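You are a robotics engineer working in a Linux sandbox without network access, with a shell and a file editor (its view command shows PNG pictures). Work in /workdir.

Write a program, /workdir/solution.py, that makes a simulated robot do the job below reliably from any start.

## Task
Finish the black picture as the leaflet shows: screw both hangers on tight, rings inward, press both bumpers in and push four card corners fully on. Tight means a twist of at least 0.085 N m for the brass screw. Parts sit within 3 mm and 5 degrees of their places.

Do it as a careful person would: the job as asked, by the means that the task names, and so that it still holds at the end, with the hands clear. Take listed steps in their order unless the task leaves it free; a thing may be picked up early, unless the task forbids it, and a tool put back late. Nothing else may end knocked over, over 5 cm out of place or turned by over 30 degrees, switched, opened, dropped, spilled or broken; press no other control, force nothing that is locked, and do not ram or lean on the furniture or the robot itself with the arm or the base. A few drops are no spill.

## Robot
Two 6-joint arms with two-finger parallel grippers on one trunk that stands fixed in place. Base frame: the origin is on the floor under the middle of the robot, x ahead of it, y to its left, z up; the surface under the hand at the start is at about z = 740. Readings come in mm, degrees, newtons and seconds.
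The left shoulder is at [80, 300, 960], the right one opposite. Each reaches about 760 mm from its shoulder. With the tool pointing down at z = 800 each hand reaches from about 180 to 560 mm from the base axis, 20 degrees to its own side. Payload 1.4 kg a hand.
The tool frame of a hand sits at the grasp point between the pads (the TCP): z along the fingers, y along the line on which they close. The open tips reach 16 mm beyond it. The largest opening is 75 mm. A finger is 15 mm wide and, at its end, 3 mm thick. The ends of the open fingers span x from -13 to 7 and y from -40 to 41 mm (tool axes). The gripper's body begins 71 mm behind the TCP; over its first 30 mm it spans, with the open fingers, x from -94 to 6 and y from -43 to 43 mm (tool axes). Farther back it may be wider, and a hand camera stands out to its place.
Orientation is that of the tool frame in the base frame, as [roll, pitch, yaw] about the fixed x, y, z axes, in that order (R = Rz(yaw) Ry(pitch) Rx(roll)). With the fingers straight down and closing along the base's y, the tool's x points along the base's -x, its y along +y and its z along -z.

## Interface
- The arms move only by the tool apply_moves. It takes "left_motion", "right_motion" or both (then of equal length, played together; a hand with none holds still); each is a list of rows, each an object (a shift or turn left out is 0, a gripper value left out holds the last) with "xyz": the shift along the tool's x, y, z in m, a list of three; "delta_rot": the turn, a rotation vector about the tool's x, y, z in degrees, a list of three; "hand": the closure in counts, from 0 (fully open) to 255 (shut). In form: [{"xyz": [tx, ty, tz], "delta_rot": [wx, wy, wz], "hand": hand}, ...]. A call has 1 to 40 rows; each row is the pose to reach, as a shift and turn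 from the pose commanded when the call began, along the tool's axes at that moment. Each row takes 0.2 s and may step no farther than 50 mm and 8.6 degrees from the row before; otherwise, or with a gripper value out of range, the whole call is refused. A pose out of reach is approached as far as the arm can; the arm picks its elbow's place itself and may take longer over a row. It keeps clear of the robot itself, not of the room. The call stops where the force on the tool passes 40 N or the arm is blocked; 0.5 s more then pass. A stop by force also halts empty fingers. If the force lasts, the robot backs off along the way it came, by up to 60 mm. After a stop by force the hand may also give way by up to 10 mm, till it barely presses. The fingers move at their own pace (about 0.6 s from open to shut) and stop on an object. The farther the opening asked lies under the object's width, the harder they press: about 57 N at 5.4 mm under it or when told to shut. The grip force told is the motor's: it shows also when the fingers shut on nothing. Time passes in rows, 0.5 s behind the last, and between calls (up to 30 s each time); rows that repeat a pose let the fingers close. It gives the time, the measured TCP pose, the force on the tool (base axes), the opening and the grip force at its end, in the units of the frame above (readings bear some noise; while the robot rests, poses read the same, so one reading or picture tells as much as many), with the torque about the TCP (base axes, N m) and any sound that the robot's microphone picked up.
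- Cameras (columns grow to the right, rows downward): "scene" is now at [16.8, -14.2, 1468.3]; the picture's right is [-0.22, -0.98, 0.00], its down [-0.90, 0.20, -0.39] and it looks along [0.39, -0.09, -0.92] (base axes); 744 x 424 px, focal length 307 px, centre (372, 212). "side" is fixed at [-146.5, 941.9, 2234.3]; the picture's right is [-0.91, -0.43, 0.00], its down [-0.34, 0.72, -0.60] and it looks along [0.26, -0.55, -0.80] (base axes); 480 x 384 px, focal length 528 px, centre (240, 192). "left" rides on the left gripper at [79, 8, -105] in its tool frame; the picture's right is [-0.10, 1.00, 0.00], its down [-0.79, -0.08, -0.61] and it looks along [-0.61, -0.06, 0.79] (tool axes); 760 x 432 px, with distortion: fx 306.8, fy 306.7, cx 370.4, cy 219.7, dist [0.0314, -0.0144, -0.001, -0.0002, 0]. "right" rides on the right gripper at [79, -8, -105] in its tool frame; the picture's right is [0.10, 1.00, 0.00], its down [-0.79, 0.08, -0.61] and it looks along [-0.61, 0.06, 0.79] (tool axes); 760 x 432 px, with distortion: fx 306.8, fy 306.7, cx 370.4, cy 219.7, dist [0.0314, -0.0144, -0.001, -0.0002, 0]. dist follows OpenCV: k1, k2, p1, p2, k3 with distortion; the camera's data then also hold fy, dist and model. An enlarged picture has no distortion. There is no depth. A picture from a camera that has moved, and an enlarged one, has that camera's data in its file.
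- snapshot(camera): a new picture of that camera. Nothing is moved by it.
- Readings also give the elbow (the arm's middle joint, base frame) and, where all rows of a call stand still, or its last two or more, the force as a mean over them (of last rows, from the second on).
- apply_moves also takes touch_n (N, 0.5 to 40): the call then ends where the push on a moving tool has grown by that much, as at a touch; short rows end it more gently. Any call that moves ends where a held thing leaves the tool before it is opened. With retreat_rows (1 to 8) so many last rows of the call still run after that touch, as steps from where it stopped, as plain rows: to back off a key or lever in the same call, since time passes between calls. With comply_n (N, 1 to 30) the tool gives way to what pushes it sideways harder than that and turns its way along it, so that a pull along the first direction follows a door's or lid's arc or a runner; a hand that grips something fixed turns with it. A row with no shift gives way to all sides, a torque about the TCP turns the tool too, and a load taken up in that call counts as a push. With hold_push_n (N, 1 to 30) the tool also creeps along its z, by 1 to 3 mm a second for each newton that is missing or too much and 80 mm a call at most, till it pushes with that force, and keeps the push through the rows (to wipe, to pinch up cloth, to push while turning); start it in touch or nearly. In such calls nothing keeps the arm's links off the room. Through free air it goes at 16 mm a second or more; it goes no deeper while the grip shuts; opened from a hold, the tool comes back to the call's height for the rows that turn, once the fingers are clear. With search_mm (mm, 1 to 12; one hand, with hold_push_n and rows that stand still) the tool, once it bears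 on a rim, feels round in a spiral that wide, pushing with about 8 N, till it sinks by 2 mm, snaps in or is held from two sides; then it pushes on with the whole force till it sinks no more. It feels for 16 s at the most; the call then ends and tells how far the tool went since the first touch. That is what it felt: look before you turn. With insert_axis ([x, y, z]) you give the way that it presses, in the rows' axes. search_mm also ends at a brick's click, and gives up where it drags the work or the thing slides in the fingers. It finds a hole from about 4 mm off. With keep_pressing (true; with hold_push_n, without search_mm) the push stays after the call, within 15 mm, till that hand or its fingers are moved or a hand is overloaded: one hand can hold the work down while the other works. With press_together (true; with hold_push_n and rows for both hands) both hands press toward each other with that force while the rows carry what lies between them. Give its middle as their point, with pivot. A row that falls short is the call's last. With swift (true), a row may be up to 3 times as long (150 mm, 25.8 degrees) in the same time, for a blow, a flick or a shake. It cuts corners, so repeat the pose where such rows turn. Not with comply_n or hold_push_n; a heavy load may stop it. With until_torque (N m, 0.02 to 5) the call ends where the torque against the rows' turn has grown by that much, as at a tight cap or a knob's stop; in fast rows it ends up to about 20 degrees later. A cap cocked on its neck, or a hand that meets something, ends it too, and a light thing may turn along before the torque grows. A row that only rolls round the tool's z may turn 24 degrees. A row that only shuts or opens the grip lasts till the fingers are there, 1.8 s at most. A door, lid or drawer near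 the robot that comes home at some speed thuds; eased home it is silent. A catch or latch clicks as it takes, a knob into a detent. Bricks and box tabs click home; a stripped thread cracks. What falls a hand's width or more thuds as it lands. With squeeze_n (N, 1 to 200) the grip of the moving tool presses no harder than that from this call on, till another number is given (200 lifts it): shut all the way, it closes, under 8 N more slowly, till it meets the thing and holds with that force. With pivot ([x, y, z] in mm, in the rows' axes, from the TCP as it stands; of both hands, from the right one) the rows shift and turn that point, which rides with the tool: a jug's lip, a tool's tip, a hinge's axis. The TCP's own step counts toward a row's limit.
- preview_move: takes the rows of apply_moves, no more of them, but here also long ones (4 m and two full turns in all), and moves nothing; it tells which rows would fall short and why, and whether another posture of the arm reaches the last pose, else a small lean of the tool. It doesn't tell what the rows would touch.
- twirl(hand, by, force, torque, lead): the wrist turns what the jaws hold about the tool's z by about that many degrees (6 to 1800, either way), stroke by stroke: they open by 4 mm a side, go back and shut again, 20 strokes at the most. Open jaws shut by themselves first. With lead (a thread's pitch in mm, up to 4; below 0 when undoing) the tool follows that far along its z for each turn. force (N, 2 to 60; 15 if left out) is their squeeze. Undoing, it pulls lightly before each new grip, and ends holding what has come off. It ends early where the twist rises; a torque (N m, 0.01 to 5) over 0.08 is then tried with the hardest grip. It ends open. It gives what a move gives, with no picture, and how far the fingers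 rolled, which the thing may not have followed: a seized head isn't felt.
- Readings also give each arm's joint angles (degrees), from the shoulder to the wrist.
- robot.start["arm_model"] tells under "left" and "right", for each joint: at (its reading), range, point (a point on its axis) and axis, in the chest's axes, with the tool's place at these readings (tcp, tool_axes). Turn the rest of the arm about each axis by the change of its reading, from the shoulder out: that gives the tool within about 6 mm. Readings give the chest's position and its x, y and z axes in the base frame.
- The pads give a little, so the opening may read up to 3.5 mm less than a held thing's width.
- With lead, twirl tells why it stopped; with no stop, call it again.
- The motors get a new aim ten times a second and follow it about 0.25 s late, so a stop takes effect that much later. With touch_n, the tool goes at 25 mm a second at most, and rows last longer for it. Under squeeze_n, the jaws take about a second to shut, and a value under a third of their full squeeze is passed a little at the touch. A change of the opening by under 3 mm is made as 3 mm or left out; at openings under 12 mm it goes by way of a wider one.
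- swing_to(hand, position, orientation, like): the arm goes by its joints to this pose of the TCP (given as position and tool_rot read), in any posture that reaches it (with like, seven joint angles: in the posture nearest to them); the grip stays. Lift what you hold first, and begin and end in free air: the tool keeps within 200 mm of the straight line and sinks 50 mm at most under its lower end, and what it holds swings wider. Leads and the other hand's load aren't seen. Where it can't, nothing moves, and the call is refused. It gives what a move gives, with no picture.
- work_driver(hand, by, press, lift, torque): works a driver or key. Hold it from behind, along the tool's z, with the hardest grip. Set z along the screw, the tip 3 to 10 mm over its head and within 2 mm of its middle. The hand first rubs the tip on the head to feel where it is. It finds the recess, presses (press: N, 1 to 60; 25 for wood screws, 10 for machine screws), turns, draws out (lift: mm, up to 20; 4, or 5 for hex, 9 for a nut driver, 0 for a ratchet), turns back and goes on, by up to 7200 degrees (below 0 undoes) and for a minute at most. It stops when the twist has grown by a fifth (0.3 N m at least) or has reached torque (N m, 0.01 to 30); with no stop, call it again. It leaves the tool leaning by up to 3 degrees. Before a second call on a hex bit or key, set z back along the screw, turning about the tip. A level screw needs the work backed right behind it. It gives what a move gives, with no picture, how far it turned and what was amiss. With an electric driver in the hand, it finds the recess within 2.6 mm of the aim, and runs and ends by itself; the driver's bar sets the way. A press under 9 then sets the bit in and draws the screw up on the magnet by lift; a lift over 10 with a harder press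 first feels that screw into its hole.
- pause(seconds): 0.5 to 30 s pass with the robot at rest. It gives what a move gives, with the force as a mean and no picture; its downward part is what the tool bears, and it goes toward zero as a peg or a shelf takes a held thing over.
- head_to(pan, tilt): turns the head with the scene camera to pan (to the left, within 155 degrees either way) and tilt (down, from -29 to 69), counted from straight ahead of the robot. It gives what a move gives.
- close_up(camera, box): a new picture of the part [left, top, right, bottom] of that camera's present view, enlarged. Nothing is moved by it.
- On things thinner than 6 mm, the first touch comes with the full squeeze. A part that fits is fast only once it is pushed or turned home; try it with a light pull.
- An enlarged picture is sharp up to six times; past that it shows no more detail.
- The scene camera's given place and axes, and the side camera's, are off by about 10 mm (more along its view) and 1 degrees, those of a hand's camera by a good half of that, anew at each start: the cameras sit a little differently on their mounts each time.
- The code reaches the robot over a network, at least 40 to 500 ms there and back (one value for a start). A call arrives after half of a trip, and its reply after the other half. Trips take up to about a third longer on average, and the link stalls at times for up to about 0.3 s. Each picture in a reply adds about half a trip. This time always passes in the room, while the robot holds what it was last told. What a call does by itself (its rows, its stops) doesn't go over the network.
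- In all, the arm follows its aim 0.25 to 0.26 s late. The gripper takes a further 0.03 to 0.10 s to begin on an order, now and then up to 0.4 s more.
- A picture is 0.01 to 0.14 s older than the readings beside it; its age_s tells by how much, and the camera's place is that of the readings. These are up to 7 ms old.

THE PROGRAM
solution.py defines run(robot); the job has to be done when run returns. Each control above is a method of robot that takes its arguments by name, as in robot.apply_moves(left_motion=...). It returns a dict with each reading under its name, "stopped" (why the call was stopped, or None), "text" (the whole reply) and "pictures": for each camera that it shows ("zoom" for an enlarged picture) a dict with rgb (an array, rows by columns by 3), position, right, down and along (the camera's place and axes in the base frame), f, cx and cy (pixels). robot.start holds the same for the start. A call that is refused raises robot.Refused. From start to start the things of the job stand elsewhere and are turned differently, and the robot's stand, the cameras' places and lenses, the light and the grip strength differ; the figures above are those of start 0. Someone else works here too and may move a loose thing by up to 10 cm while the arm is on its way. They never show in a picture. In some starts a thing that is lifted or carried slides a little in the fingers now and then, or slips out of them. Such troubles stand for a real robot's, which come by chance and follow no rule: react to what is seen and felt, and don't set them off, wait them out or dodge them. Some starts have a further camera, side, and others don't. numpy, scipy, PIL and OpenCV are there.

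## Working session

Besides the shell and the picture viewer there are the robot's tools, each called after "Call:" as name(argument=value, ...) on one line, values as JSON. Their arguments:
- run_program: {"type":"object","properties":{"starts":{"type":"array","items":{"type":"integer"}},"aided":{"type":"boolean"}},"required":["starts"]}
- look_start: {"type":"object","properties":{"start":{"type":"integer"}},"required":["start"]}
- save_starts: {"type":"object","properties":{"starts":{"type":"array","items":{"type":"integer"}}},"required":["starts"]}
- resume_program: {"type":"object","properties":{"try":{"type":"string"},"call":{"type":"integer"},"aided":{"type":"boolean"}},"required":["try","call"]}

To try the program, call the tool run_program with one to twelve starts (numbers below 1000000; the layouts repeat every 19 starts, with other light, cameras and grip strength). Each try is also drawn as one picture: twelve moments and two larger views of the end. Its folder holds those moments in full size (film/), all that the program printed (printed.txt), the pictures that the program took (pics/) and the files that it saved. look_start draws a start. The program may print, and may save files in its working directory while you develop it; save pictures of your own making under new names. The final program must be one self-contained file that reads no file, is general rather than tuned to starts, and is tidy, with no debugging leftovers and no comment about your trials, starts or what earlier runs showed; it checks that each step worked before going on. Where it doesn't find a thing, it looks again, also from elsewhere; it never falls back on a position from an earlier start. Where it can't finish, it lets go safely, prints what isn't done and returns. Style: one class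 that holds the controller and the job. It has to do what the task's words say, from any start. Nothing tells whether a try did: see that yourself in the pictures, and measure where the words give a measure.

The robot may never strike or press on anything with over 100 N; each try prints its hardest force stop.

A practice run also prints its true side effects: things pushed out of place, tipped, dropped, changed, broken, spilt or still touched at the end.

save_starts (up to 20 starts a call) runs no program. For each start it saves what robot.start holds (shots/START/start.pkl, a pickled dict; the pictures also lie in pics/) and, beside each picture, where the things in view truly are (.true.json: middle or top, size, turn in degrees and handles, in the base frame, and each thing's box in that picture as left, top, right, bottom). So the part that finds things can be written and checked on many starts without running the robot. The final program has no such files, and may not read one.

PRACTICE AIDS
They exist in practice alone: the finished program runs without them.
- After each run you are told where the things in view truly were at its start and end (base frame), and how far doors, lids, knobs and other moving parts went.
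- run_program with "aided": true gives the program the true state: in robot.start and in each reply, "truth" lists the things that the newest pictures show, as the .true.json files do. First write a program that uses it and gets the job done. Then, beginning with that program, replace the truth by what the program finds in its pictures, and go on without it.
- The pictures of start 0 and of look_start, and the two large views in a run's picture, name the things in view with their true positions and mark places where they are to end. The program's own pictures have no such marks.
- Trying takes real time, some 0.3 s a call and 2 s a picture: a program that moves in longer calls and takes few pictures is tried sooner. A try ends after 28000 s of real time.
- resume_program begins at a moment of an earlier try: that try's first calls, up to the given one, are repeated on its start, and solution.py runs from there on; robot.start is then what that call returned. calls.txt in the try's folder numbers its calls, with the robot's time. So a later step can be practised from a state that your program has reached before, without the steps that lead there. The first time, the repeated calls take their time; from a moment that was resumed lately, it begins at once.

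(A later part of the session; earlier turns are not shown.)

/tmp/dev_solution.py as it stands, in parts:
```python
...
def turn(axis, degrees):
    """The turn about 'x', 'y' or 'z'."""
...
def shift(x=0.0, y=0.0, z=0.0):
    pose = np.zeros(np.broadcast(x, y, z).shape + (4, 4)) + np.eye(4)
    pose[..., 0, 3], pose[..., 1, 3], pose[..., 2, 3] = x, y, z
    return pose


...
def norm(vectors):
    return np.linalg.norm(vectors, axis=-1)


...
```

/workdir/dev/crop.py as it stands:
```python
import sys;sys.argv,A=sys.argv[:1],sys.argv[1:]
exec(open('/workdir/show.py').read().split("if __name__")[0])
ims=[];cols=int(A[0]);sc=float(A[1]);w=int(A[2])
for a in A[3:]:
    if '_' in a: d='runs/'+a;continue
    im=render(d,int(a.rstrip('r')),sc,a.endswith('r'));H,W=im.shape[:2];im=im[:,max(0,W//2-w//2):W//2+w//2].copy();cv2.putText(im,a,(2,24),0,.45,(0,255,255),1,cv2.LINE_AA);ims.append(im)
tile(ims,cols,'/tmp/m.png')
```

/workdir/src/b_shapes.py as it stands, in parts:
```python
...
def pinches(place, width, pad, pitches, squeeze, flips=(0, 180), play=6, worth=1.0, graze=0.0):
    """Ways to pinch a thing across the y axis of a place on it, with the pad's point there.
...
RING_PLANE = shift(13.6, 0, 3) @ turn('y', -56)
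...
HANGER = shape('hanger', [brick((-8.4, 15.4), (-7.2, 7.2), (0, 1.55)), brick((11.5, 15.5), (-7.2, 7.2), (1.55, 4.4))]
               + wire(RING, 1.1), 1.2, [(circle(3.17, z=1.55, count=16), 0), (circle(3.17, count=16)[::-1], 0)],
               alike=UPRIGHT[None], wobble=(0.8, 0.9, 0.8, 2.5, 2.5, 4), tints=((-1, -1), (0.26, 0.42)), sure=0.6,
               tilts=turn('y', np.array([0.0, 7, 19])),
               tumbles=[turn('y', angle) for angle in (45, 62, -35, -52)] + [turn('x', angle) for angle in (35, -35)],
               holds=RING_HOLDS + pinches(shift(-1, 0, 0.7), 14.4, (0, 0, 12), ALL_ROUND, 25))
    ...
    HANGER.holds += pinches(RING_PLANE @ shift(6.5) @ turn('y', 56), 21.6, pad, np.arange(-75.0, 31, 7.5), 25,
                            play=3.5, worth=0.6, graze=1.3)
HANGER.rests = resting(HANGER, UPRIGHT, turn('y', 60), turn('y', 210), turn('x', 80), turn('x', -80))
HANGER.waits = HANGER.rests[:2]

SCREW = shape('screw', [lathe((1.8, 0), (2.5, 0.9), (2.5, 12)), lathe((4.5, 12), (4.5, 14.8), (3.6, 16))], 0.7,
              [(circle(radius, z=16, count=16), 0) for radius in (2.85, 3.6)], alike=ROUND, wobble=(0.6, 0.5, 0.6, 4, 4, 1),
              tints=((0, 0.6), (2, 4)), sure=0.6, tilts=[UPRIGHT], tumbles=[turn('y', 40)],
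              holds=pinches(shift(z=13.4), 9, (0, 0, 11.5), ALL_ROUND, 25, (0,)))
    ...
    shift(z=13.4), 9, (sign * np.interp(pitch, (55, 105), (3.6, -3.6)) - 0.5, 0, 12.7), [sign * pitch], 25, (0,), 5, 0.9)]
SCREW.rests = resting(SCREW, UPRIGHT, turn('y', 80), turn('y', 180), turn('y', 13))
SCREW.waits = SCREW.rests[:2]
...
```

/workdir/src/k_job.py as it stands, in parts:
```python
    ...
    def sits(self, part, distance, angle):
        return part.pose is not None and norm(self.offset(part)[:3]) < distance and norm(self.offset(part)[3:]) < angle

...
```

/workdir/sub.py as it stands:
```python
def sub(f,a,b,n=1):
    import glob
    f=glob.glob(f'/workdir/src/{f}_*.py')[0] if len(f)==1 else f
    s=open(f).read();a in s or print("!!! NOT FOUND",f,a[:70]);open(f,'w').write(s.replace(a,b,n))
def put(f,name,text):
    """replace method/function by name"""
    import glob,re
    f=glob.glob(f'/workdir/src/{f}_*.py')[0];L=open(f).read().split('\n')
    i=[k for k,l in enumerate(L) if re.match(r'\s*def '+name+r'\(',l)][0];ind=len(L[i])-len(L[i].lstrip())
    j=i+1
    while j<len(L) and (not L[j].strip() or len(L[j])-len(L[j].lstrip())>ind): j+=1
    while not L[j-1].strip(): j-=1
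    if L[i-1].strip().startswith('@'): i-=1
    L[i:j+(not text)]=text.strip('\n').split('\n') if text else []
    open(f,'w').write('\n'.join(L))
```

```bash
cd /workdir && python3 - <<'E'
exec(open('/workdir/sub.py').read())
sub('b',"""                            play=3.5, worth=0.6, graze=1.3)
""","""                            play=3.5, worth=0.6, graze=1.3)
    HANGER.holds += pinches(RING_PLANE @ shift(5) @ turn('y', 56), 21.6, np.subtract(pad, (0, 0, 1)), np.arange(90.0, 221, 10), 25,
                            play=3.5, worth=0.6, graze=1)
""")
sub('b',"""SCREW.rests = ""","""SCREW.holds += pinches(shift(z=6.5), 5, (0, 0, 12.5), np.arange(130.0, 231, 10), 25, (0,))
SCREW.rests = """)
E
(OMP_NUM_THREADS=1 timeout 500 python3 dev/cover.py 0 14 "((0,(2,)),)" > /tmp/c0.txt 2>&1 &) ; OMP_NUM_THREADS=1 timeout 500 python3 dev/cover.py 1 8 "((2,(2,)),(6,(0,1,2)))"; sleep 5; cat /tmp/c0.txt; sed -n 219,318p src/k_job.py
```

```text
117 screw 2 [ 522. -121.  756.] pic [ -47. -156.] merit 0.89 5 200.0 -> [-0.87  0.   -0.5 ] 2
117 corner 0 [543. 394. 764.] pic [-47. 355.] merit 1.18 52 25.0 -> [0. 1. 0.] 0
117 corner 1 [596.  65. 824.] pic [27. 31.] merit 0.31 27 -50.0 -> [0.   0.88 0.47] 0
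117 corner 2 [606. 216. 769.] pic [ 45. 171.] merit -1.0 FAIL 0
t94 screw 2 [388. -59. 840.] pic [27. 21.] merit 1.14 5 210.0 -> [-0.87  0.   -0.5 ] 5
t94 corner 0 [384. -39. 838.] pic [38. 53.] merit 1.09 52 -15.0 -> [-0.  1.  0.] 1
t94 corner 1 [450.  60. 740.] pic [ 89. 139.] merit 0.44 27 -40.0 -> [0.   0.88 0.47] 2
t94 corner 2 [407.  60. 769.] pic [ 36. 149.] merit 1.08 27 120.0 -> [-0.44  0.88 -0.16] 2
t92 screw 2 [ 436. -162.  756.] pic [  26. -161.] merit 1.11 5 150.0 -> [-0.87  0.   -0.5 ] 4
t92 corner 0 [284. 436. 754.] pic [-135.  455.] merit 1.04 52 -20.0 -> [-0.  1.  0.] 0
t92 corner 1 [418. 154. 740.] pic [ 10. 155.] merit 0.84 27 -30.0 -> [0.   0.88 0.47] 1
t92 corner 2 [481.  68. 853.] pic [84. 61.] merit 0.68 27 150.0 -> [-0.44  0.88 -0.16] 1
t90 screw 2 [524.  -9. 840.] pic [66.  7.] merit 1.13 5 150.0 -> [-0.87  0.   -0.5 ] 4
t90 corner 0 [539. 132. 754.] pic [ 65. 161.] merit 1.13 52 20.0 -> [0. 1. 0.] 1
t90 corner 1 [470. 138. 740.] pic [ 11. 153.] merit 0.92 27 -30.0 -> [0.   0.88 0.47] 1
t90 corner 2 [554. 118. 769.] pic [ 93. 148.] merit 1.06 27 110.0 -> [ 0.44  0.88 -0.16] 1
151 screw 2 [421.  28. 840.] pic [57. 83.] merit 1.15 5 220.0 -> [-0.87  0.   -0.5 ] 4
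151 corner 0 [439.  95. 754.] pic [ 55. 144.] merit 1.11 52 -15.0 -> [0. 1. 0.] 1
151 corner 1 [423.  91. 740.] pic [ 58. 147.] merit 0.89 27 -10.0 -> [0.   0.88 0.47] 1
151 corner 2 [421. 100. 769.] pic [ 47. 144.] merit 1.02 27 130.0 -> [ 0.44  0.88 -0.16] 1
137 screw 2 [ 455. -294.  756.] pic [ -41. -167.] merit 1.11 5 150.0 -> [-0.87  0.   -0.5 ] 2
137 corner 0 [452.   4. 754.] pic [-41. 151.] merit 1.09 52 -5.0 -> [0. 1. 0.] 0
137 corner 1 [585.  24. 740.] pic [ 90. 150.] merit -1.0 FAIL 0
137 corner 2 [601.  24. 769.] pic [ 92. 147.] merit -1.0 FAIL 0
140 screw 2 [593. -88. 840.] pic [ 86. -49.] merit 1.08 5 150.0 -> [-0.87  0.   -0.5 ] 2
140 corner 0 [539. 130. 754.] pic [ 36. 150.] merit 1.1 52 0.0 -> [0. 1. 0.] 0
140 corner 1 [572. 101. 740.] pic [ 64. 140.] merit -1.0 FAIL 0
140 corner 2 [662. 102. 769.] pic [140. 143.] merit 0.85 27 100.0 -> [ 0.44  0.88 -0.16] 0
141 screw 2 [ 418. -334.  756.] pic [ -54. -172.] merit 1.13 5 150.0 -> [-0.87  0.   -0.5 ] 3
141 corner 0 [ 553. -103.  838.] pic [81. 37.] merit 0.49 52 -35.0 -> [-0.  1.  0.] 0
141 corner 1 [ 550. -115.  824.] pic [82. 44.] merit 0.83 27 -30.0 -> [0.   0.88 0.47] 0
141 corner 2 [505.  70. 779.] pic [ 42. 245.] merit 0.89 27 110.0 -> [ 0.44  0.88 -0.16] 0
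('screw', 2) 1.0 1.12
('corner', 0) 1.0 1.09
('corner', 1) 0.75 0.64
('corner', 2) 0.75 0.87
137 hanger 2 [527. -62. 830.] pic [19. 62.] merit 0.12 21.6 110.0 -> [0.79 0.   0.62] 4
140 hanger 2 [547.  -0. 830.] pic [26. 36.] merit 0.12 21.6 110.0 -> [0.79 0.   0.62] 4
141 hanger 2 [ 487. -200.  830.] pic [  5. -37.] merit 0.16 21.6 160.0 -> [-0.85  0.   -0.53] 6
116 hanger 2 [567. -96. 830.] pic [ 21. -32.] merit 0.3 21.6 190.0 -> [-0.85  0.   -0.53] 3
117 hanger 2 [606. 126. 830.] pic [43. 80.] merit 0.33 21.6 200.0 -> [-0.85  0.   -0.53] 2
t94 hanger 2 [ 377. -198.  746.] pic [   5. -125.] merit -1.0 FAIL 4
t92 hanger 2 [ 468. -143.  746.] pic [  50. -152.] merit 0.12 21.6 110.0 -> [0.79 0.   0.62] 4
t90 hanger 2 [ 441. -201.  746.] pic [ -28. -192.] merit 0.08 21.6 100.0 -> [0.79 0.   0.62] 4
151 hanger 2 [437. -65. 830.] pic [ 61. -17.] merit 0.14 21.6 160.0 -> [-0.85  0.   -0.53] 6
137 hanger 2 [ 512. -174.  830.] pic [  3. -43.] merit 0.2 21.6 100.0 -> [0.79 0.   0.62] 4
140 hanger 2 [542. -37. 830.] pic [47. -3.] merit 0.3 21.6 190.0 -> [-0.85  0.   -0.53] 3
    def hangs(self, part):
        return part.model is CORNER and self.sits(part, 42, 45) and abs(self.offset(part)[2]) < 8

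    def bite(self, corner, pose):
        """How deep the picture reaches into the corner at this pose."""
        return carry(inverse(pose) @ self.picture @ corner.seat, (0, 0, CORNER_DEPTH))[2]

    def check_seat(self, corner):
        """Looks with the scene camera whether and how a corner hangs on this one's seat."""
        start = self.picture @ corner.seat @ shift(z=14)
        view = self.mask_parts(self.mask_room(self.look_at(None, carry(start, CORNER.middle), 60), ()), corner)
        level = self.refit(view, CORNER_TOP, start, 26, ON_LEVEL, np.arange(-36.0, 37, 4))
        drooping = align(view, CORNER_TOP, level.pose, spread(2, 2, 1.5, 4, 4, 3), self.reaches(view, CORNER_TOP, start))
        fit = drooping if drooping.score > level.score + 0.1 else level
        lip = align(view, CORNER_LIP, fit.pose, spread(1, 1, 1, 1, 1, 1), (3, 2))
        if fit.score > 0.6 and lip.score > 0.45 and fit.seen > 0.6 and self.bite(corner, fit.pose) > 4:
            corner.pose = fit.pose
        elif self.hangs(corner) and fit.seen > 0.6:
            corner.pose, corner.hint = None, start[:3, 3]
        print('   SEAT', corner.name, np.round([level.score, drooping.score, lip.score, fit.seen], 2), self.hangs(corner) and self.offset(corner), 'v', view.index, end=''); true_offset(self, corner) or print()  # DEV

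    def stand_back(self, arm, corner):
        """Clears the view and looks how the corner hangs."""
        self.park(arm)
        self.require(self.track_picture(5), 'the picture has moved')
        self.check_seat(corner)
        self.require(corner.pose is not None, 'the corner has come off')

    def hang_corner(self, corner):
        """Slips the corner partly on: its upper lip first, then the lower one."""
        entries, costs = corner_entries()
        move = self.bring(corner, corner.seat @ entries, costs)
        arm, entry = move.arm, inverse(self.picture) @ move.poses[1]
        depth = carry(inverse(entry) @ corner.seat, (0, 0, CORNER_DEPTH))[2]

        def stage(picture, reach, height, tilt):
            pose = picture @ entry @ shift(0, 11.5 + height, depth - reach) @ turn('x', -tilt) @ shift(y=-11.5)
            return self.tool_for(CORNER, pose, arm.grip, move.tools[1])

        tilt = max((11, 8, 5, 2), key=lambda tilt: min(3, self.limit_margin(self.joints_for(arm, stage(self.picture, -6, 6, tilt)))))
        self.approach(arm, [stage(self.picture, -10, 14, tilt), stage(self.picture, -6, 8, tilt), stage(self.picture, -6, 8, 0)])
        self.see_held(arm)
        picture = self.see_picture(arm)
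        lip = carry(inverse(stage(picture, depth, 0, 0)) @ picture @ entry, (0, 11.5, 0))
        self.glide(arm, stage(picture, -4, 3, tilt), stage(picture, 0.25 * tilt, 2.5, tilt), stride=6)
        self.settle(arm, stage(picture, 0.3 * tilt, 2.5, tilt), lip, 0.9, (1, 1, 1))
        for dip in (2.5, 6):
            entered = stage(picture, 11, 1 - dip, tilt / 5)
            self.glide(arm, stage(picture, 0.3 * tilt, -dip, tilt), stride=3, learn=0)
            self.glide(arm, stage(picture, 6, -dip, tilt / 2), entered, stride=2, learn=0)
            where(self, arm, entered, lip, f'tilt {tilt} depth {depth:.0f} dip {dip}'); true_offset(self, corner)  # DEV
            if norm((carry(self.tool(arm), lip) - carry(entered, lip))[:2]) < 4.5:
                break
        self.glide(arm, stage(picture, depth, 0, 0), stride=3, learn=0)
        self.see_held(arm)
        hung = self.picture @ inverse(picture) @ self.tool(arm) @ arm.grip
        self.require(self.bite(corner, hung) > 11, 'the corner does not go on')
        self.let_go(arm, hung)
        self.stand_back(arm, corner)

    def push_corner(self, corner, urge):
        """Pushes the corner home by its tip with the back of a finger, facing the way that the tip has to go.

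        The more urge, the more that counts against an easy stance, and the harder it pushes.
        """
        yaw, lean, pitch, side = (grid.ravel() for grid in np.meshgrid(
            np.arange(-42.0, 43, 6), (-8.0, -2, 4, 15, 26), np.arange(-75.0, 76, 7.5), (1, -1)))
        pads = np.c_[np.zeros(len(side)), 2.3 * side, np.full(len(side), 12.5)]
        stances = (turn('y', yaw) @ shift(yaw / 12, 0, 0.3 * np.maximum(11 - lean, 0)) @ turn('x', 90 + lean)
                   @ turn('z', 90 + 90 * side) @ turn('y', pitch) @ shift(*-pads.T))
        home, outward = corner.seat @ shift(*CORNER_TIP), turn('y', yaw)[:, :3, 2]
        tip = inverse(self.picture @ home) @ corner.pose @ shift(*CORNER_TIP)
        start = tip[:3, 3] * (1, 0, 1)
        stops = np.array([start + (0, 32, 0) + 9 * outward, start + 8 * outward, start / 2 + 0 * outward, 0 * outward, 8 * outward])
        ways = home @ shift(*stops.T) @ stances[:, None]
        skew, course = np.degrees(np.arctan2(tip[0, 2:], tip[2, 2:] + (0, 2)))
        costs = urge * np.abs(yaw - np.clip(course, -42, 42)) / 90 + np.abs(lean - 15) / 80 + np.abs(pitch) / 400
        costs += np.maximum(np.abs(yaw - skew) - 42, 0) / 10 + 0.1 * self.setbacks * self.random.random(len(yaw))
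        arm, index = self.best_tool(self.picture @ ways[:, [0, 1, 4]], 1 - np.exp(-costs), (corner.name,))
        print('push', corner.name, arm.name, yaw[index], lean[index], pitch[index], 'course', round(course), '#', self.robot.n, self.robot.clock)  # DEV
        self.approach(arm, shift(z=np.array([15.0, 0])) @ self.picture @ ways[index, 0], 0)
        picture = self.see_picture(arm)
        way = picture @ ways[index]
        self.glide(arm, *way[:2])
        self.glide(arm, *way[2:4], stride=3, learn=0)
        for force in (2.5, min(4 + urge, 7)):
            self.push(arm, way[3], pads[index], -force * (picture @ home)[:3, :3] @ outward[index], 3)
        self.glide(arm, way[4], shift(z=15) @ way[0])
        corner.pose = self.picture @ corner.seat
        self.stand_back(arm, corner)

    def fit_corner(self, corner):
        if not self.hangs(corner):
            self.hang_corner(corner)
        for urge in (1, 2, 3, 4):
            if self.sits(corner, 2.2 + 0.2 * self.setbacks, 3):
                return
            self.push_corner(corner, urge)
        self.require(self.sits(corner, 2.6, 3), 'the corner does not go home')
```

```bash
cd /workdir && for d in runs/049_* runs/052_* runs/053_*; do grep -E "^push|SEAT.*\] \[" $d/out.txt | python3 -c "
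import sys,re,numpy as np
o=''
for l in sys.stdin:
    if l.startswith('push'): w=l.split();o+=f' P({w[5]},c{w[9]})';continue
    v=[np.array(x.split(),float) for x in re.findall(r'\[([^\]]*)\]',l)];w=l.split();n=w[1][0]+w[2][0]
    if np.linalg.norm(v[1][:3])>8: o+=' | '+n
    else: o+=' %.1f/%.1f'%(np.linalg.norm(v[1][:3]),np.linalg.norm(v[1][3:]))
print('$d'[5:],o)"; done; ./lg 053_start141 296 330; ./lg 053_start140 70 95; sed -n 1,218p src/k_job.py
```

```text
049_start90  | ul P(24.0,c25) 4.5/5.9 P(-42.0,c-39) 1.2/0.2 | ur P(-24.0,c-24) 2.3/1.6 | ll P(-12.0,c-15) 0.9/0.1 | lr P(18.0,c21) 0.9/0.1 0.3/0.2 1.3/1.7 0.9/0.2 0.9/0.1
049_start91  | ul P(30.0,c32) 5.0/4.5 P(-30.0,c-37) 0.5/0.1 | ur P(-18.0,c-14) 6.2/9.2 P(36.0,c46) 1.1/0.2 | ll P(-18.0,c-19) 1.0/0.1 | lr P(18.0,c21) 0.8/0.2 0.5/0.2 0.1/0.2 1.0/0.1 0.8/0.2
049_start92  | ul P(30.0,c28) 5.3/7.3 P(-42.0,c-42) 1.2/0.3 | ur P(6.0,c8) 1.1/0.2 | ll P(-18.0,c-19) 0.2/0.1 | lr P(18.0,c21) 0.7/0.1 0.3/0.3 0.2/0.2 0.8/0.1 0.7/0.1
049_start94  | ul P(-12.0,c-12) 0.3/0.1 | ur P(18.0,c21) 0.2/0.2 | ll P(-42.0,c-40) 0.9/0.4 | lr P(36.0,c39) 2.5/3.2 P(-30.0,c-31) 0.8/0.1 0.3/0.2 0.2/0.2 1.0/0.3 0.8/0.1
052_start114  | ul P(-12.0,c-13) 0.9/0.2 | ur P(24.0,c25) 1.1/0.2 | ll P(-24.0,c-20) 0.7/0.1 | lr P(24.0,c21) 0.7/0.1 0.3/0.1 0.2/0.2 0.7/0.1 0.7/0.1
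052_start116  | ul P(42.0,c58) 4.1/0.1 P(-6.0,c-26) 1.0/0.1 | ur P(0.0,c25) | ur P(24.0,c62) | ur P(24.0,c41) 1.0/0.1 | ll P(-24.0,c-25) 0.4/0.1 | lr P(18.0,c19) 0.9/0.1 0.5/0.2 0.2/0.1 1.0/0.1 0.9/0.1
052_start117  | ul P(42.0,c58) 2.4/0.2 P(-18.0,c-24) 1.2/0.2 | ur P(-42.0,c-57) 4.3/0.2 P(24.0,c27) 1.1/0.2 | ll P(-12.0,c-10) 0.5/0.1 | lr P(0.0,c2) 0.9/0.1 0.2/0.3 0.2/0.2 1.0/0.1 0.9/0.1
052_start132  | ul P(-18.0,c-20) 0.4/0.1 | ur P(12.0,c16) 0.1/0.1 | ll P(-42.0,c-41) 2.0/0.7 | lr P(42.0,c40) 3.8/0.1 P(-24.0,c-29) 0.6/0.1 0.5/0.1 0.1/0.1 2.1/0.6 0.6/0.1
053_start137 
053_start140  | ul P(42.0,c55) 2.0/0.1 | ur P(-42.0,c-44) 4.2/0.1 P(24.0,c29) 0.2/0.1 | ll P(-18.0,c-19) 1.0/0.1 | lr P(30.0,c30) 0.9/0.1 2.0/0.2 0.2/0.1 1.0/0.1 0.9/0.2
053_start141  | ul P(-12.0,c-39) | ul P(-36.0,c-39) 0.5/0.2 | ur P(-24.0,c-24) 2.9/3.6 P(36.0,c33) 0.7/0.1 | ll P(-18.0,c-18) 3.3/0.0 P(18.0,c21) 1.0/0.1 | lr P(24.0,c21) 0.8/0.2 0.5/0.2 0.2/0.1 1.0/0.0 0.7/0.2
053_start151  | ul P(-12.0,c-15) 0.4/0.1 | ur P(18.0,c17) 0.2/0.1 | ll P(-42.0,c-41) 2.3/1.8 P(24.0,c24) 0.8/0.1 | lr P(42.0,c39) 4.5/0.1 P(-24.0,c-30) 0.6/0.1 0.4/0.1 0.2/0.1 0.8/0.1 0.6/0.1
swoop [0.5 -1.1 -4.5] # 366
held [-6.1 1.2 -5.6 -0.7 -49.6 -0.8] 0.3 SLID 0.43 0.8 14.6 v 168
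tried [7.1 -3.4 -0.3] [7 -3.4 0] TRUE [-0.5 0.1 5.2] yaw 127.0 tilt 8
held [-0.7 0.2 -1.7 0 -11.8 -0.4] 0.36 SLID 0.49 0.84 14.6 v 170
rubbed [6.4 -3.4 1.7] 0 TRUE [-2.5 1 6.2] yaw 126.0 tilt 8
held [0.1 -0.1 0 0.1 0.6 0] 0.42 0.42 0.85 14.6 v 172
rubbed [0.4 -0.8 2.1] 2 TRUE [-7.5 2.9 6.2] yaw 126.0 tilt 8
held [0 0 0 -0.2 -0.1 0] 0.45 0.45 0.78 14.3 v 174
rubbed [2.1 -2.1 2.1] 3.5 TRUE [-6.5 2 6.2] yaw 126.0 tilt 8
right bumper: the place is out of reach
SEAT lower right corner [0.6 0.6 0.1 1] False v 178 TRUE [27.4 326.5 -59] yaw -175.0 tilt 90
317:STEP fit_bumper right bumper # 389 597.0
318:move right bumper right 15 5.0 0.18 # 389 597.0
first right bumper [-8.3 4.5 11 -0.2 0.8 1] 0.79 v 181
swoop [-0.9 0.1 1.9] # 405
swoop [-0.9 -1.7 3.2] # 407
swoop [0.1 0.6 -3.1] # 409
slid [-0.2 -1.7 0.2 -0.2 0 -0.3] # 123
slid [0.6 -0.4 0.1 -0.3 0.1 -0.2] # 130
slid [-0.2 0.8 0 0 0.2 -0.2] # 134
OFFSET left hanger [-0.3 2.1 0 0 0 1.2] TRUE [0 3 -0.3] yaw -89.0 tilt 0
79:move left screw right 9 -35.0 0.76 # 143 204.6
see left screw [-1.4 -2.8 -0.3 0 0 0] 0.15 1.0 v 59
left screw: the screw is not where it was
review left bumper [0 0 0 0 0 18.1] 0.89 1.0 v 61
examine [459.6 -393.6 760.6] [] v 63
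89:STEP mount_hanger left screw # 155 224.4
90:move left screw right 9 80.0 0.78 relay # 155 224.4
    # ------------------------------------------------------------ the steps of the job

    def offset(self, part):
        """The shift and turn of the part from its seat, in the picture's axes."""
        gaps = gap(inverse(self.picture) @ part.pose @ part.model.alike, part.seat)
        return gaps[norm(gaps[:, 3:]).argmin()] * (1, 1, 1, 1, 1, part.model.alike is not ROUND)

    def sits(self, part, distance, angle):
        return part.pose is not None and norm(self.offset(part)[:3]) < distance and norm(self.offset(part)[3:]) < angle

    def in_hole(self, part):
        return self.sits(part, SCREW_TRAVEL + 2, 20) and norm(self.offset(part)[:2]) < 2.5

    def measure(self, arm, part, reach=4, doubt=ON_LEVEL, needed=True):
        """Places a part on the picture anew with the hand's camera. Gives the picture's pose as this arm finds it."""
        picture = self.see_picture(arm)
        fit = self.see_part(arm, part, picture @ inverse(self.picture) @ part.pose, reach, doubt)
        if fit.score > 0.42:
            part.pose = self.picture @ inverse(picture) @ fit.pose
        elif needed:
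            self.lose(part)
        print('   OFFSET', part.name, self.offset(part), end=''); true_offset(self, part) or print()  # DEV
        return picture

    def draw_picture(self, cradle):
        """Slides the cradle a little nearer by its post where the picture's upper corners are hard to reach."""
        entries, costs = corner_entries()
        reach = min(max((self.hold_ease(arm, part, self.picture @ part.seat @ entries, CORNER.holds)[0].max(1) * (1 - costs)).max()
                        for arm in self.arms) for part in self.parts if part.model is CORNER)
        distance, way = CRADLE_TRAVEL - norm((self.picture - cradle.pose)[:3, 3]), -self.picture[:3, 0]
        if reach > 0.4 or distance < 12:
            return
        distances = np.arange(distance, 10, -7)
        distance, move = max(zip(distances, self.best_moves(cradle, [self.picture], [0], self.picture @ shift(-distances))),
                             key=lambda choice: choice[0] * min(choice[1].merit, 0.4))
        self.require(move.merit > 0, 'the cradle is out of reach')
        arm, pad, force, gone = move.arm, np.array([0, 0, 10.0]), 4, 0.0
        print('draw', arm.name, move.hold.pitch, round(move.merit, 2), round(reach, 2), '#', self.robot.n, self.robot.clock); tell(self, 'cradle', 'black')  # DEV
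        self.approach(arm, [self.backed(move.tools[0], 30)], move.hold.opening)
        tool = self.see_picture(arm) @ inverse(move.hold.grip)
        self.glide(arm, self.backed(tool, 25), tool)
        self.settle(arm, tool, pad, 0.8)
        self.set_jaws(arm, 0)
        gripped = abs(arm.opening - move.hold.width) < 4
        while gripped and gone < distance - 1 and force < 16:
            self.push(arm, shift(*way * min(gone + 5, distance)) @ tool, pad, way * force, 5)
            before, gone = gone, (carry(self.tool(arm), pad) - carry(tool, pad)) @ way
            force += 0.8 * (gone - before < 1.5)
        tool = self.tool(arm)
        self.push(arm, tool, pad, (0, 0, 0))
        self.set_jaws(arm, move.hold.opening + 10)
        self.glide(arm, shift(*way * 4) @ self.backed(tool, 30))
        self.park(arm)
        self.place_picture(shift(*way * gone) @ self.picture)
        self.require(self.track_picture(20) and gone > distance / 2, 'the cradle did not slide')
        tell(self, 'cradle', 'black')  # DEV

    def lay_hanger(self, hanger):
        """Lays the hanger over its hole."""
        move = self.bring(hanger, [hanger.seat])
        arm = move.arm
        self.hover(move)
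        self.gauge(arm, hanger.seat, (1, 1 / 2))
        for _ in range(3):
            tool = self.tool_with(arm, shift(z=-0.2) @ self.see_picture(arm) @ hanger.seat)
            error = gap(self.tool(arm) @ arm.grip, tool @ arm.grip)
            print('   slid', error, '#', self.robot.n)  # DEV
            if norm(error[:2]) < 0.55 and abs(error[5]) < 1.5 or norm(error[3:5]) > 8:
                break
            self.settle(arm, tool, arm.grip[:3, 3], 0.4, (1, 1, 0.3))
        self.touch_down(arm, (tool @ arm.grip)[2, 3])
        self.let_go(arm, self.picture @ hanger.seat)
        self.measure(arm, hanger)

    def stand_screw(self, screw, hanger):
        """Stands the screw in its hole, through the hanger: it is in when its tip gets under the picture's back."""
        move = self.bring(screw, [screw.seat])
        arm, seat, trim = move.arm, screw.seat[:3, 3], np.zeros(2)
        self.hover(move)
        self.measure(arm, hanger)
        besides = shift(np.array([-13.0, 13]), 0, 1) @ screw.seat
        ways = shift(*(self.picture @ (besides - screw.seat))[:, :3, 3].T) @ move.tools[1]
        self.gauge(arm, besides[self.ease(arm, ways, arm.opening, (screw.name,)).argmax()], (1,))

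        def is_in(miss):
            return miss[2] < 0.5 - 0.2 * max(0, norm(miss[:2]) - 0.8)

        for rehearsals in [(1, 1 / 2), (), (1 / 2,)] * 2:
            astray = self.offset(hanger)[:2]
            self.require(norm(astray) < 5, 'the hanger has moved')
            aim = astray * max(0.4, 1 - 0.6 / (norm(astray) + 0.01))
            miss = self.lower(arm, shift(*aim + trim, 2.4) @ screw.seat, 3, rehearsals)[0] - seat
            print('   tried', miss, 'aim', aim, 'trim', trim, end=''); true_offset(self, screw) or print()  # DEV
            trim = np.clip(trim - 0.55 * (miss[:2] - aim), -4, 4)
            for radius in (0, 1.5, 2.5):
                if not is_in(miss) and (miss[2] < 1.7 or radius < 2):
                    miss = self.rub(arm, np.array([aim * (miss[2] > 1.7), (0, 0)]) - miss[:2], radius) - seat
                    print('   rubbed', miss, radius, end=''); true_offset(self, screw) or print()  # DEV
            if is_in(miss) or self.tug(arm, seat + miss):
                self.let_go(arm, self.picture @ screw.seat)
                self.measure(arm, screw, 4, spread(1, 1, 0.1, 4, 4, 1))
                hanger.pose = shift(*(screw.pose - hanger.pose)[:2, 3]) @ hanger.pose
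                self.measure(arm, hanger, 8)
                return
            self.measure(arm, hanger, 6, needed=False)
        self.require(False, 'the screw does not find its hole')

    def square_hanger(self, hanger):
        """Turns the hanger straight on its screw by its ring."""
        move = self.best_moves(hanger, [self.picture @ hanger.seat], [0], [hanger.pose], RING_HOLDS)[0]
        self.require(move.merit > 0, "the hanger's ring is out of reach")
        arm, hand = move.arm, inverse(move.hold.grip)
        print('square', hanger.name, arm.name, move.hold.width, move.hold.pitch, round(move.merit, 2), '#', self.robot.n, self.robot.clock)  # DEV
        self.approach(arm, [self.backed(move.tools[1], 25), self.backed(move.tools[1], 35)], 40)
        picture = self.measure(arm, hanger)
        way = picture @ hanger.seat @ turn('z', np.linspace(self.offset(hanger)[5], 0, 4)) @ hand
        self.glide(arm, self.backed(way[0], 22), way[0], opening=34)
        self.settle(arm, way[0], (0, 0, 10), 0.7, (0.4, 1, 0.4))
        self.set_jaws(arm, 0, 8)
        self.glide(arm, *way[1:], stride=4, learn=0)
        hanger.pose = self.picture @ hanger.seat
        for _ in range(6):
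            self.measure(arm, hanger, 4, spread(1, 1, 0.5, 4, 2, 5), False)
            if abs(self.offset(hanger)[5]) < 1.5:
                break
            self.nudge(arm, -hanger.pose[:3, 1] * np.clip(0.25 * self.offset(hanger)[5], -1, 1))
        self.set_jaws(arm, 34)
        self.glide(arm, self.backed(self.tool(arm), 25), stride=16)
        hanger.pose = self.picture @ hanger.seat
        self.measure(arm, hanger)

    def looks_straight(self, hanger, angle):
        """Whether the hanger lies on its place within the angle, after a look with the scene camera."""
        self.track_picture(5)
        pose = hanger.pose
        self.review(hanger)
        hanger.pose = hanger.pose if self.sits(hanger, 2.5, 20) else pose
        return self.sits(hanger, 2.5, angle)

    def mount_hanger(self, screw):
        """Gets the hanger straight on its place, as two cameras see it, with the screw standing in it."""
        hanger, angle = screw.hanger, 2.4
        for _ in range(7):
            if self.in_hole(screw) and self.sits(hanger, 2.5, 180):
                if self.sits(hanger, 2.5, angle):
                    self.clear_view()
                    if self.looks_straight(hanger, angle):
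                        return
                self.square_hanger(hanger)
                angle += 0.7
            elif self.sits(hanger, 2.2, 15):
                self.stand_screw(screw, hanger)
            else:
                self.lay_hanger(hanger)
        self.require(False, 'the hanger does not stay in place')

    def tighten(self, screw):
        """Drives the screw home. The loose hangers are checked first, since work on one may jolt the other."""
        if not any(arm.held for arm in self.arms):
            for loose in self.kind(SCREW):
                if loose is screw or self.in_hole(loose) and not loose.tight:
                    if not (self.in_hole(loose) and self.sits(loose.hanger, 2.5, 20) and self.looks_straight(loose.hanger, 3)):
                        self.mount_hanger(loose)
            self.take_driver()
        self.require(self.in_hole(screw), 'the screw is not in its hole')
        self.drive(next(arm for arm in self.arms if arm.held), screw)

    def plug_bumper(self, bumper):
        """Puts the bumper's stem into its hole."""
        move = self.bring(bumper, [shift(z=2) @ bumper.seat])
        arm, mouth, trim = move.arm, shift(z=6) @ bumper.seat, np.zeros(2)
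        self.hover(move)
        for rehearsals in [(1, 1 / 2), (), (1 / 2,)] * 2:
            place, eye = self.lower(arm, shift(*trim) @ mouth, 4, rehearsals)
            hole = mouth[:3, 3] + (place - eye) * np.clip(place[2], -1, 1) / (place - eye)[2]
            trim = np.clip(trim + 0.55 * (hole - place)[:2], -4, 4)
            print('   tried', place - mouth[:3, 3], place - hole, end=''); true_offset(self, bumper) or print()  # DEV
            for radius in (0, 2, 3.5):
                if place[2] > -1.8:
                    place = self.rub(arm, (hole - place)[None, :2], radius)
                    print('   rubbed', place - hole, radius, end=''); true_offset(self, bumper) or print()  # DEV
            if place[2] < -1.8:
                self.nudge(arm, (0, 0, -4.8 - place[2]))
                self.let_go(arm, self.picture @ shift(z=2) @ bumper.seat)
                return
            self.glide(arm, shift(z=6) @ self.tool(arm), stride=2.2, learn=0)
        self.require(False, "the bumper's stem does not go in")

    def fit_bumper(self, bumper):
        """Plugs the bumper in and presses it with the fingertips till it snaps."""
        if not self.in_hole(bumper):
            self.plug_bumper(bumper)
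        yaw, pitch = (grid.ravel() for grid in np.meshgrid(np.arange(0.0, 360, 15), np.arange(-30.0, 31, 6)))
        tip, top = np.array([0, 0, 15.0]), bumper.seat @ shift(z=15.6)
        stances = turn('z', yaw) @ DOWN @ turn('y', pitch) @ shift(*-tip)
        ways = self.picture @ top @ shift(z=np.array([0.0, 25])) @ stances[:, None]
        efforts = np.min([self.effort(arm, self.joints_for(arm, ways[:, 1])) for arm in self.arms], 0)
        arm, index = self.best_tool(ways, np.abs(pitch) / 60 + efforts / 1000, (bumper.name,))
        print('press', bumper.name, arm.name, yaw[index], pitch[index], '#', self.robot.n, self.robot.clock)  # DEV
        self.approach(arm, [ways[index, 1]], 0)
        picture = self.measure(arm, bumper, 4, spread(1, 1, 1, 3, 3, 1))
        tool = picture @ top @ stances[index]
        self.glide(arm, shift(z=5) @ tool)
        self.settle(arm, shift(z=4) @ tool, tip, 0.9)
        heard = ''
        for force in (8, 16, 22, 27, 31):
            ran = self.push(arm, shift(z=1.5) @ tool, tip, (0, 0, -force), 4, 1)
            heard += self.reply['text']
            if 'snap' in heard or not ran:
                break
        self.push(arm, shift(z=2) @ tool, tip, (0, 0, 0))
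        self.glide(arm, shift(z=25) @ tool)
        bumper.pose = self.picture @ bumper.seat
        if 'snap' not in heard:
            self.measure(arm, bumper, 4, spread(0.3, 0.3, 2, 2, 2, 1))
            self.require(bumper.setbacks and self.sits(bumper, 1.2, 5), 'the bumper did not snap in')
        bumper.tight = True
```

```bash
cd /workdir && python3 - <<'E'
exec(open('/workdir/sub.py').read())
sub('k',"self.sits(corner, 2.2 + 0.2 * self.setbacks, 3)","self.sits(corner, 1.2 + 0.25 * urge + 0.2 * self.setbacks, 3)")
E
sed -n 79,92p runs/053_start140/out.txt | cut -c1-200; sed -n 283,299p runs/053_start141/out.txt | cut -c1-200; sed -n 1,102p src/h_handle.py; sed -n 160,222p src/h_handle.py; python3 dev/crop.py 4 1 400 053_start140 58 59 63 64 053_start141 166 168 170 172
```

```text
move left screw right 9 -35.0 0.76  # 143 204.6
   first left screw [ 1.51 -1.05  1.84 -0.45 -0.43 -0.52] 0.83 v 58
   see left screw [-1.44 -2.84 -0.33  0.01  0.04 -0.  ] 0.15 1.0 v 59
left screw: the screw is not where it was
TROUBLE
== checkpoint  call 148 t=215.7
   track [-0.02  0.06  0.   -0.   -0.    0.01] 0.91 0.92 tilt 0.02 v 60
   review left bumper [-0.02 -0.    0.    0.   -0.   18.06] 0.89 1.0 v 61
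   examine [ 459.59 -393.55  760.56] [] v 63
   spot screw [ 445.2  -339.76  753.14] 0.18 0.66 v 64
STEP mount_hanger left screw # 155 224.4
move left screw right 9 80.0 0.78 relay # 155 224.4
   first left screw [ 2.37 -2.38  0.62  1.55  0.57  0.48] 0.81 v 65
   see left screw [0.12 1.32 0.16 0.49 0.03 0.41] 0.75 1.0 v 66
STEP fit_bumper right bumper # 344 523.8
move right bumper right 15 10.0 1.0  # 344 523.8
   first right bumper [ 0.18 -0.55  0.62 -0.65 -0.28 -0.96] 0.83 v 160
   see right bumper [ 0.06 -0.21  1.1   0.39  0.47 -0.23] 0.68 1.0 v 161
   see right bumper [-0.14 -0.35  0.48 -0.18  0.45 -1.49] 0.66 1.0 v 162
   pinch 0.6 6 w 14.0 [-0.98  0.05  0.9  -0.25  0.13 -0.01]
   held [-0.32 -0.14 -0.2  -0.96  1.08 -0.02] 0.32  0.32 0.77 14.0 v 163
   held [-0.33  0.01 -0.13 -0.34  1.5   0.04] 0.33  0.33 0.77 14.0 v 164
   picture [ 0.21 -0.34  0.42  0.16  0.04  0.01] 0.84 0.42 v 165
   swoop [-1.71 -1.79  0.88] # 362
   picture [ 0.27 -0.52  0.33  0.09  0.07  0.06] 0.86 0.37 v 166
   swoop [1.01 1.   4.19] # 364
   picture [ 0.42 -0.43  0.33  0.15 -0.03 -0.02] 0.85 0.38 v 167
   swoop [ 0.53 -1.14 -4.55] # 366
   held [ -6.07   1.19  -5.56  -0.65 -49.58  -0.77] 0.3 SLID 0.43 0.8 14.6 v 168
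   picture [ 0.48 -0.37  0.05  0.07  0.05  0.06] 0.86 0.37 v 169
   tried [ 7.11 -3.44 -0.26] [ 6.99 -3.39  0.  ]      TRUE [-0.49  0.07  5.2 ] yaw 127.0 tilt 8
    # ------------------------------------------------------------ measuring

    def mask_parts(self, view, but=None):
        """Hides the known parts in the view, all but one and the plate under it."""
        for part in self.parts:
            poses = [self.tool(arm) @ arm.grip for arm in self.arms if arm.held is part] + [part.pose]
            if part is not but and poses[0] is not None and carry(inverse(view.pose), poses[0][:3, 3])[2] > 70:
                pieces = part.model.pieces[getattr(but, 'hanger', None) is part:]
                hide(view, [carry(poses[0], piece) for piece in pieces], 2 + int(view.focal[0] / 400))
        return view

    @staticmethod
    def reaches(view, model, pose):
        grain = norm(pose[:3, 3] - view.pose[:3, 3]) / view.focal[0]
        return np.maximum(np.array([1.2, 0.7, 0.35, 0.2]) * model.pitch**0.5 / grain, 2)

    def refit(self, view, model, pose, reach, doubt, turns=(0.0,)):
        """Finds a resting part again within reach of the pose. Gives the fit."""
        middle = carry(pose, model.middle)
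        poses = shift(*middle) @ turn('z', np.array(turns)) @ shift(*-middle) @ pose
        starts = [start for _, start in search(view, model, poses, reach, model.pitch / 3, 3, (doubt[0, 0] / doubt[2, 2])**0.5)]
        return max((align(view, model, start, doubt, self.reaches(view, model, pose)) for start in [pose] + starts),
                   key=lambda fit: fit.score * min(1, 0.5 + fit.seen))

    def see_part(self, arm, part, pose, reach, doubt):
        """Looks closely for the part near the pose. Gives the fit."""
        model = part.model
        view = self.mask_parts(self.look_at(arm, carry(pose, model.middle), model.radius + reach), part)
        round_on_end = len(model.alike) > 4 and abs(pose[2, 2]) > 0.95
        fit = self.refit(view, model, pose, reach, doubt, (0.0,) if round_on_end else np.arange(-2, 3) * min(reach, 8))
        fit.eye = view.pose[:3, 3]
        print('   see', part.name, gap(fit.pose, pose), round(fit.score, 2), round(fit.seen, 2), 'v', view.index)  # DEV
        return fit

    def see_picture(self, arm):
        """The picture's pose as this arm finds it from where it is, as far as its camera shows it."""
        view, fits = self.mask_parts(self.look(arm)), []
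        for ring in (np.vstack([np.zeros(3), circle(3, count=5)]), circle(6.5, count=10)):
            fits += [align(view, TAPED_PICTURE, start, spread(2, 2, 0.8, 0.2, 0.2, 0.7), (7, 5, 3, 2))
                     for start in shift(*ring.T) @ self.picture]
            fit = align(view, TAPED_PICTURE, max(fits, key=lambda fit: fit.score).pose, spread(2, 2, 1, 0.3, 0.3, 0.7), (3, 2, 2))
            if fit.score > 0.62:
                break
        print('   picture', gap(fit.pose, self.picture), round(fit.score, 2), round(fit.seen, 2), 'v', view.index)  # DEV
        return fit.pose if fit.score > 0.42 and fit.seen > 0.07 else self.picture

    def holding(self, arm):
        return -4.5 < arm.opening - arm.hold.width < 3

    def see_held(self, arm):
        """Measures how the part sits in the fingers."""
        self.require(self.holding(arm), f'the {arm.held.model.name} is not in the hand')
        model, grip = arm.held.model, arm.grip
        view = self.look_at(arm, carry(self.tool(arm) @ grip, model.middle), model.radius + 6)
        view.pose = self.camera(arm)
        reaches, doubt = self.reaches(view, model, grip), spread(*model.wobble)
        fit = align(view, model, grip, doubt, np.r_[1.5 * reaches[0], reaches])
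        pitches = np.arange(-12.0, 13, 4) if fit.score > 0.7 else np.arange(-48.0, 49, 4)
        skews = np.array([0.0, 12, -12, 24, -24][:5 if fit.score < 0.7 and model is HANGER else 1])
        leans = np.array([0.0, 19, -19][:3 if fit.score < 0.4 and model is not CORNER else 1])
        slips = turn('x', leans)[:, None, None] @ turn('z', skews)[:, None] @ turn('y', pitches)
        slips = shift(z=10) @ slips.reshape(-1, 4, 4) @ shift(z=-10)
        firm = fit  # DEV
        for _, start in search(view, model, slips @ grip, 9, model.pitch / 3, 3, 1):
            slid = align(view, model, start, spread(1.5, 0.7, 1.5, 2, 5, 3), reaches)
            if slid.score * min(1, slid.seen / max(fit.seen, 0.3)) > fit.score + 0.12:
                fit, doubt = slid, spread(3, 3, 3, 10, 15, 10)
        print('   held', gap(fit.pose, grip), round(firm.score, 2), 'SLID' * (fit is not firm), round(fit.score, 2), round(fit.seen, 2), arm.opening, 'v', view.index)  # DEV
        self.require(fit.score > 0.3, f'the {model.name} is not seen in the hand')
        arm.grip, _ = merge(grip, 4 * doubt, fit, view.pose[:3, 3], 0.05, 0.04)

    # ------------------------------------------------------------ picking up and putting down

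    @staticmethod
    def require(condition, trouble):
        if not condition:
            raise RuntimeError(trouble)

    @staticmethod
    def tool_for(model, pose, grip, near):
        """The tool pose, nearest to the given one, that has a part at this pose in this grip."""
        tools = pose @ (turn('z', np.arange(0, 360, 0.5)) if len(model.alike) > 4 else model.alike) @ inverse(grip)
        return tools[norm(gap(tools, near)[:, 3:]).argmin()]

    def approach(self, arm, tools, opening=None):
        """Travels to one of the tool poses, to the first that leaves ample room."""
        self.require(self.park(self.other(arm)), 'the other arm is in the way')
        goals = self.joints_for(arm, np.array(tools))
        goals = goals[(self.limit_margin(goals) > 1.5) & (self.clearance(arm, goals, opening) > 1)]
        room = np.minimum(self.clearance(arm, goals, opening, fine=True), 24)
        for joints in goals[np.argsort(4 * np.arange(len(goals)) - room)]:
            if self.travel(arm, joints, opening):
                return
            self.require(not arm.held or self.holding(arm), 'the load has left the hand')
        self.require(False, 'there is no free way')

    def lose(self, part):
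        """Forgets where the part is, and gives up the step."""
        part.hint, part.pose = carry(part.pose, part.model.middle), None
        self.let_downs.append(part.hint)
        self.require(False, f'the {part.model.name} is not where it was')

        self.see_held(arm)

    def tool_with(self, arm, pose):
        """The tool pose that has the held part at this pose."""
        tool = self.tool_for(arm.held.model, pose, arm.grip, self.tool(arm))
        self.require(self.limit_margin(self.joints_for(arm, tool)) > 0.7, 'the place is out of reach')
        return tool

    def lower(self, arm, goal, depth, rehearsals=(1, 1 / 2, 1 / 3)):
        """Rehearses the way to just over the goal (picture axes), then aims the held part that much under it.

        Gives where the part and the camera have got to, in the picture's axes.
        """
        point = arm.grip[:3, 3]
        for height, learn in [(3.2, learn) for learn in rehearsals] + [(-depth, 0)]:
            tool = self.tool_with(arm, self.see_picture(arm) @ goal)
            self.require(self.swoop(arm, tool, point, height, learn), 'something is in the way')
            print('   swoop', gap(self.tool(arm) @ arm.grip, tool @ arm.grip)[:3], '#', self.robot.n)  # DEV
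        return self.locate(arm)

    def locate(self, arm):
        """Where the held part and the camera are, in the picture's axes."""
        self.see_held(arm)
        return (inverse(self.see_picture(arm)) @ self.tool(arm) @ np.array([arm.grip, self.camera(arm)]))[:, :3, 3]

    def rub(self, arm, steps, radius):
        """Slides the held part's tip by the steps (picture axes) and round the last, pressing lightly so that a hole catches it.

        Gives where the part has got to, in the picture's axes.
        """
        steps = np.vstack([steps, steps[-1] + circle(radius, count=8)[np.arange(9 * (radius > 0)) % 8, :2], steps[-1]])
        arm.weight = -1.0
        ran = self.glide(arm, *shift(*self.picture[:3, :2] @ steps.T) @ self.tool(arm), stride=1.2, learn=0)
        arm.weight = 0.0
        self.require(ran, 'something is in the way')
        return self.locate(arm)[0]

    def tug(self, arm, place):
        """Lifts the held part a little from its place (picture axes). Tells whether it stays fast on the picture."""
        tool = self.tool(arm)
        picture = shift(*(tool @ arm.grip)[:3, 3] - carry(self.picture, place)) @ self.picture
        self.glide(arm, shift(z=6) @ tool, stride=2.2, learn=0)
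        self.see_held(arm)
        view, hinge = self.mask_parts(self.look(arm)), shift(y=-np.sign(place[1]) * PICTURE_HALF[1])
        tipped = picture @ hinge @ turn('x', np.sign(place[1]) * np.arange(0, 2, 0.6)) @ inverse(hinge)
        fit = max((align(view, TAPED_PICTURE, start, spread(2, 2, 2, 1, 1, 1), (8, 6, 4, 3, 2, 2)) for start in tipped),
                  key=lambda fit: fit.score)
        rise = (inverse(fit.pose if fit.score > 0.42 else picture) @ self.tool(arm) @ arm.grip)[2, 3] - place[2]
        print('   tug', round(rise, 2), round(fit.score, 2), 'read', round((self.tool(arm) - tool)[2, 3], 2))  # DEV
        fast = rise < (1 if fit.score > 0.42 else 3)
        if fast:
            self.glide(arm, tool, stride=2.2, learn=0)
        return fast

    def gauge(self, arm, goal, rehearsals):
        """Sets the held part on the picture's back, which tells how far along its line of sight it is held."""
        for rehearsals in (rehearsals, (), ()):
            place, eye = self.lower(arm, goal, 2.2, rehearsals)
            print('   gauge', place - goal[:3, 3])  # DEV
            step = self.picture[:3, :3] @ (eye - place) * np.clip(place[2], -2, 2) / (place - eye)[2]
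            arm.grip = inverse(self.tool(arm)) @ shift(*step) @ self.tool(arm) @ arm.grip
            if -1.1 < place[2] < 2.2:
                return
```

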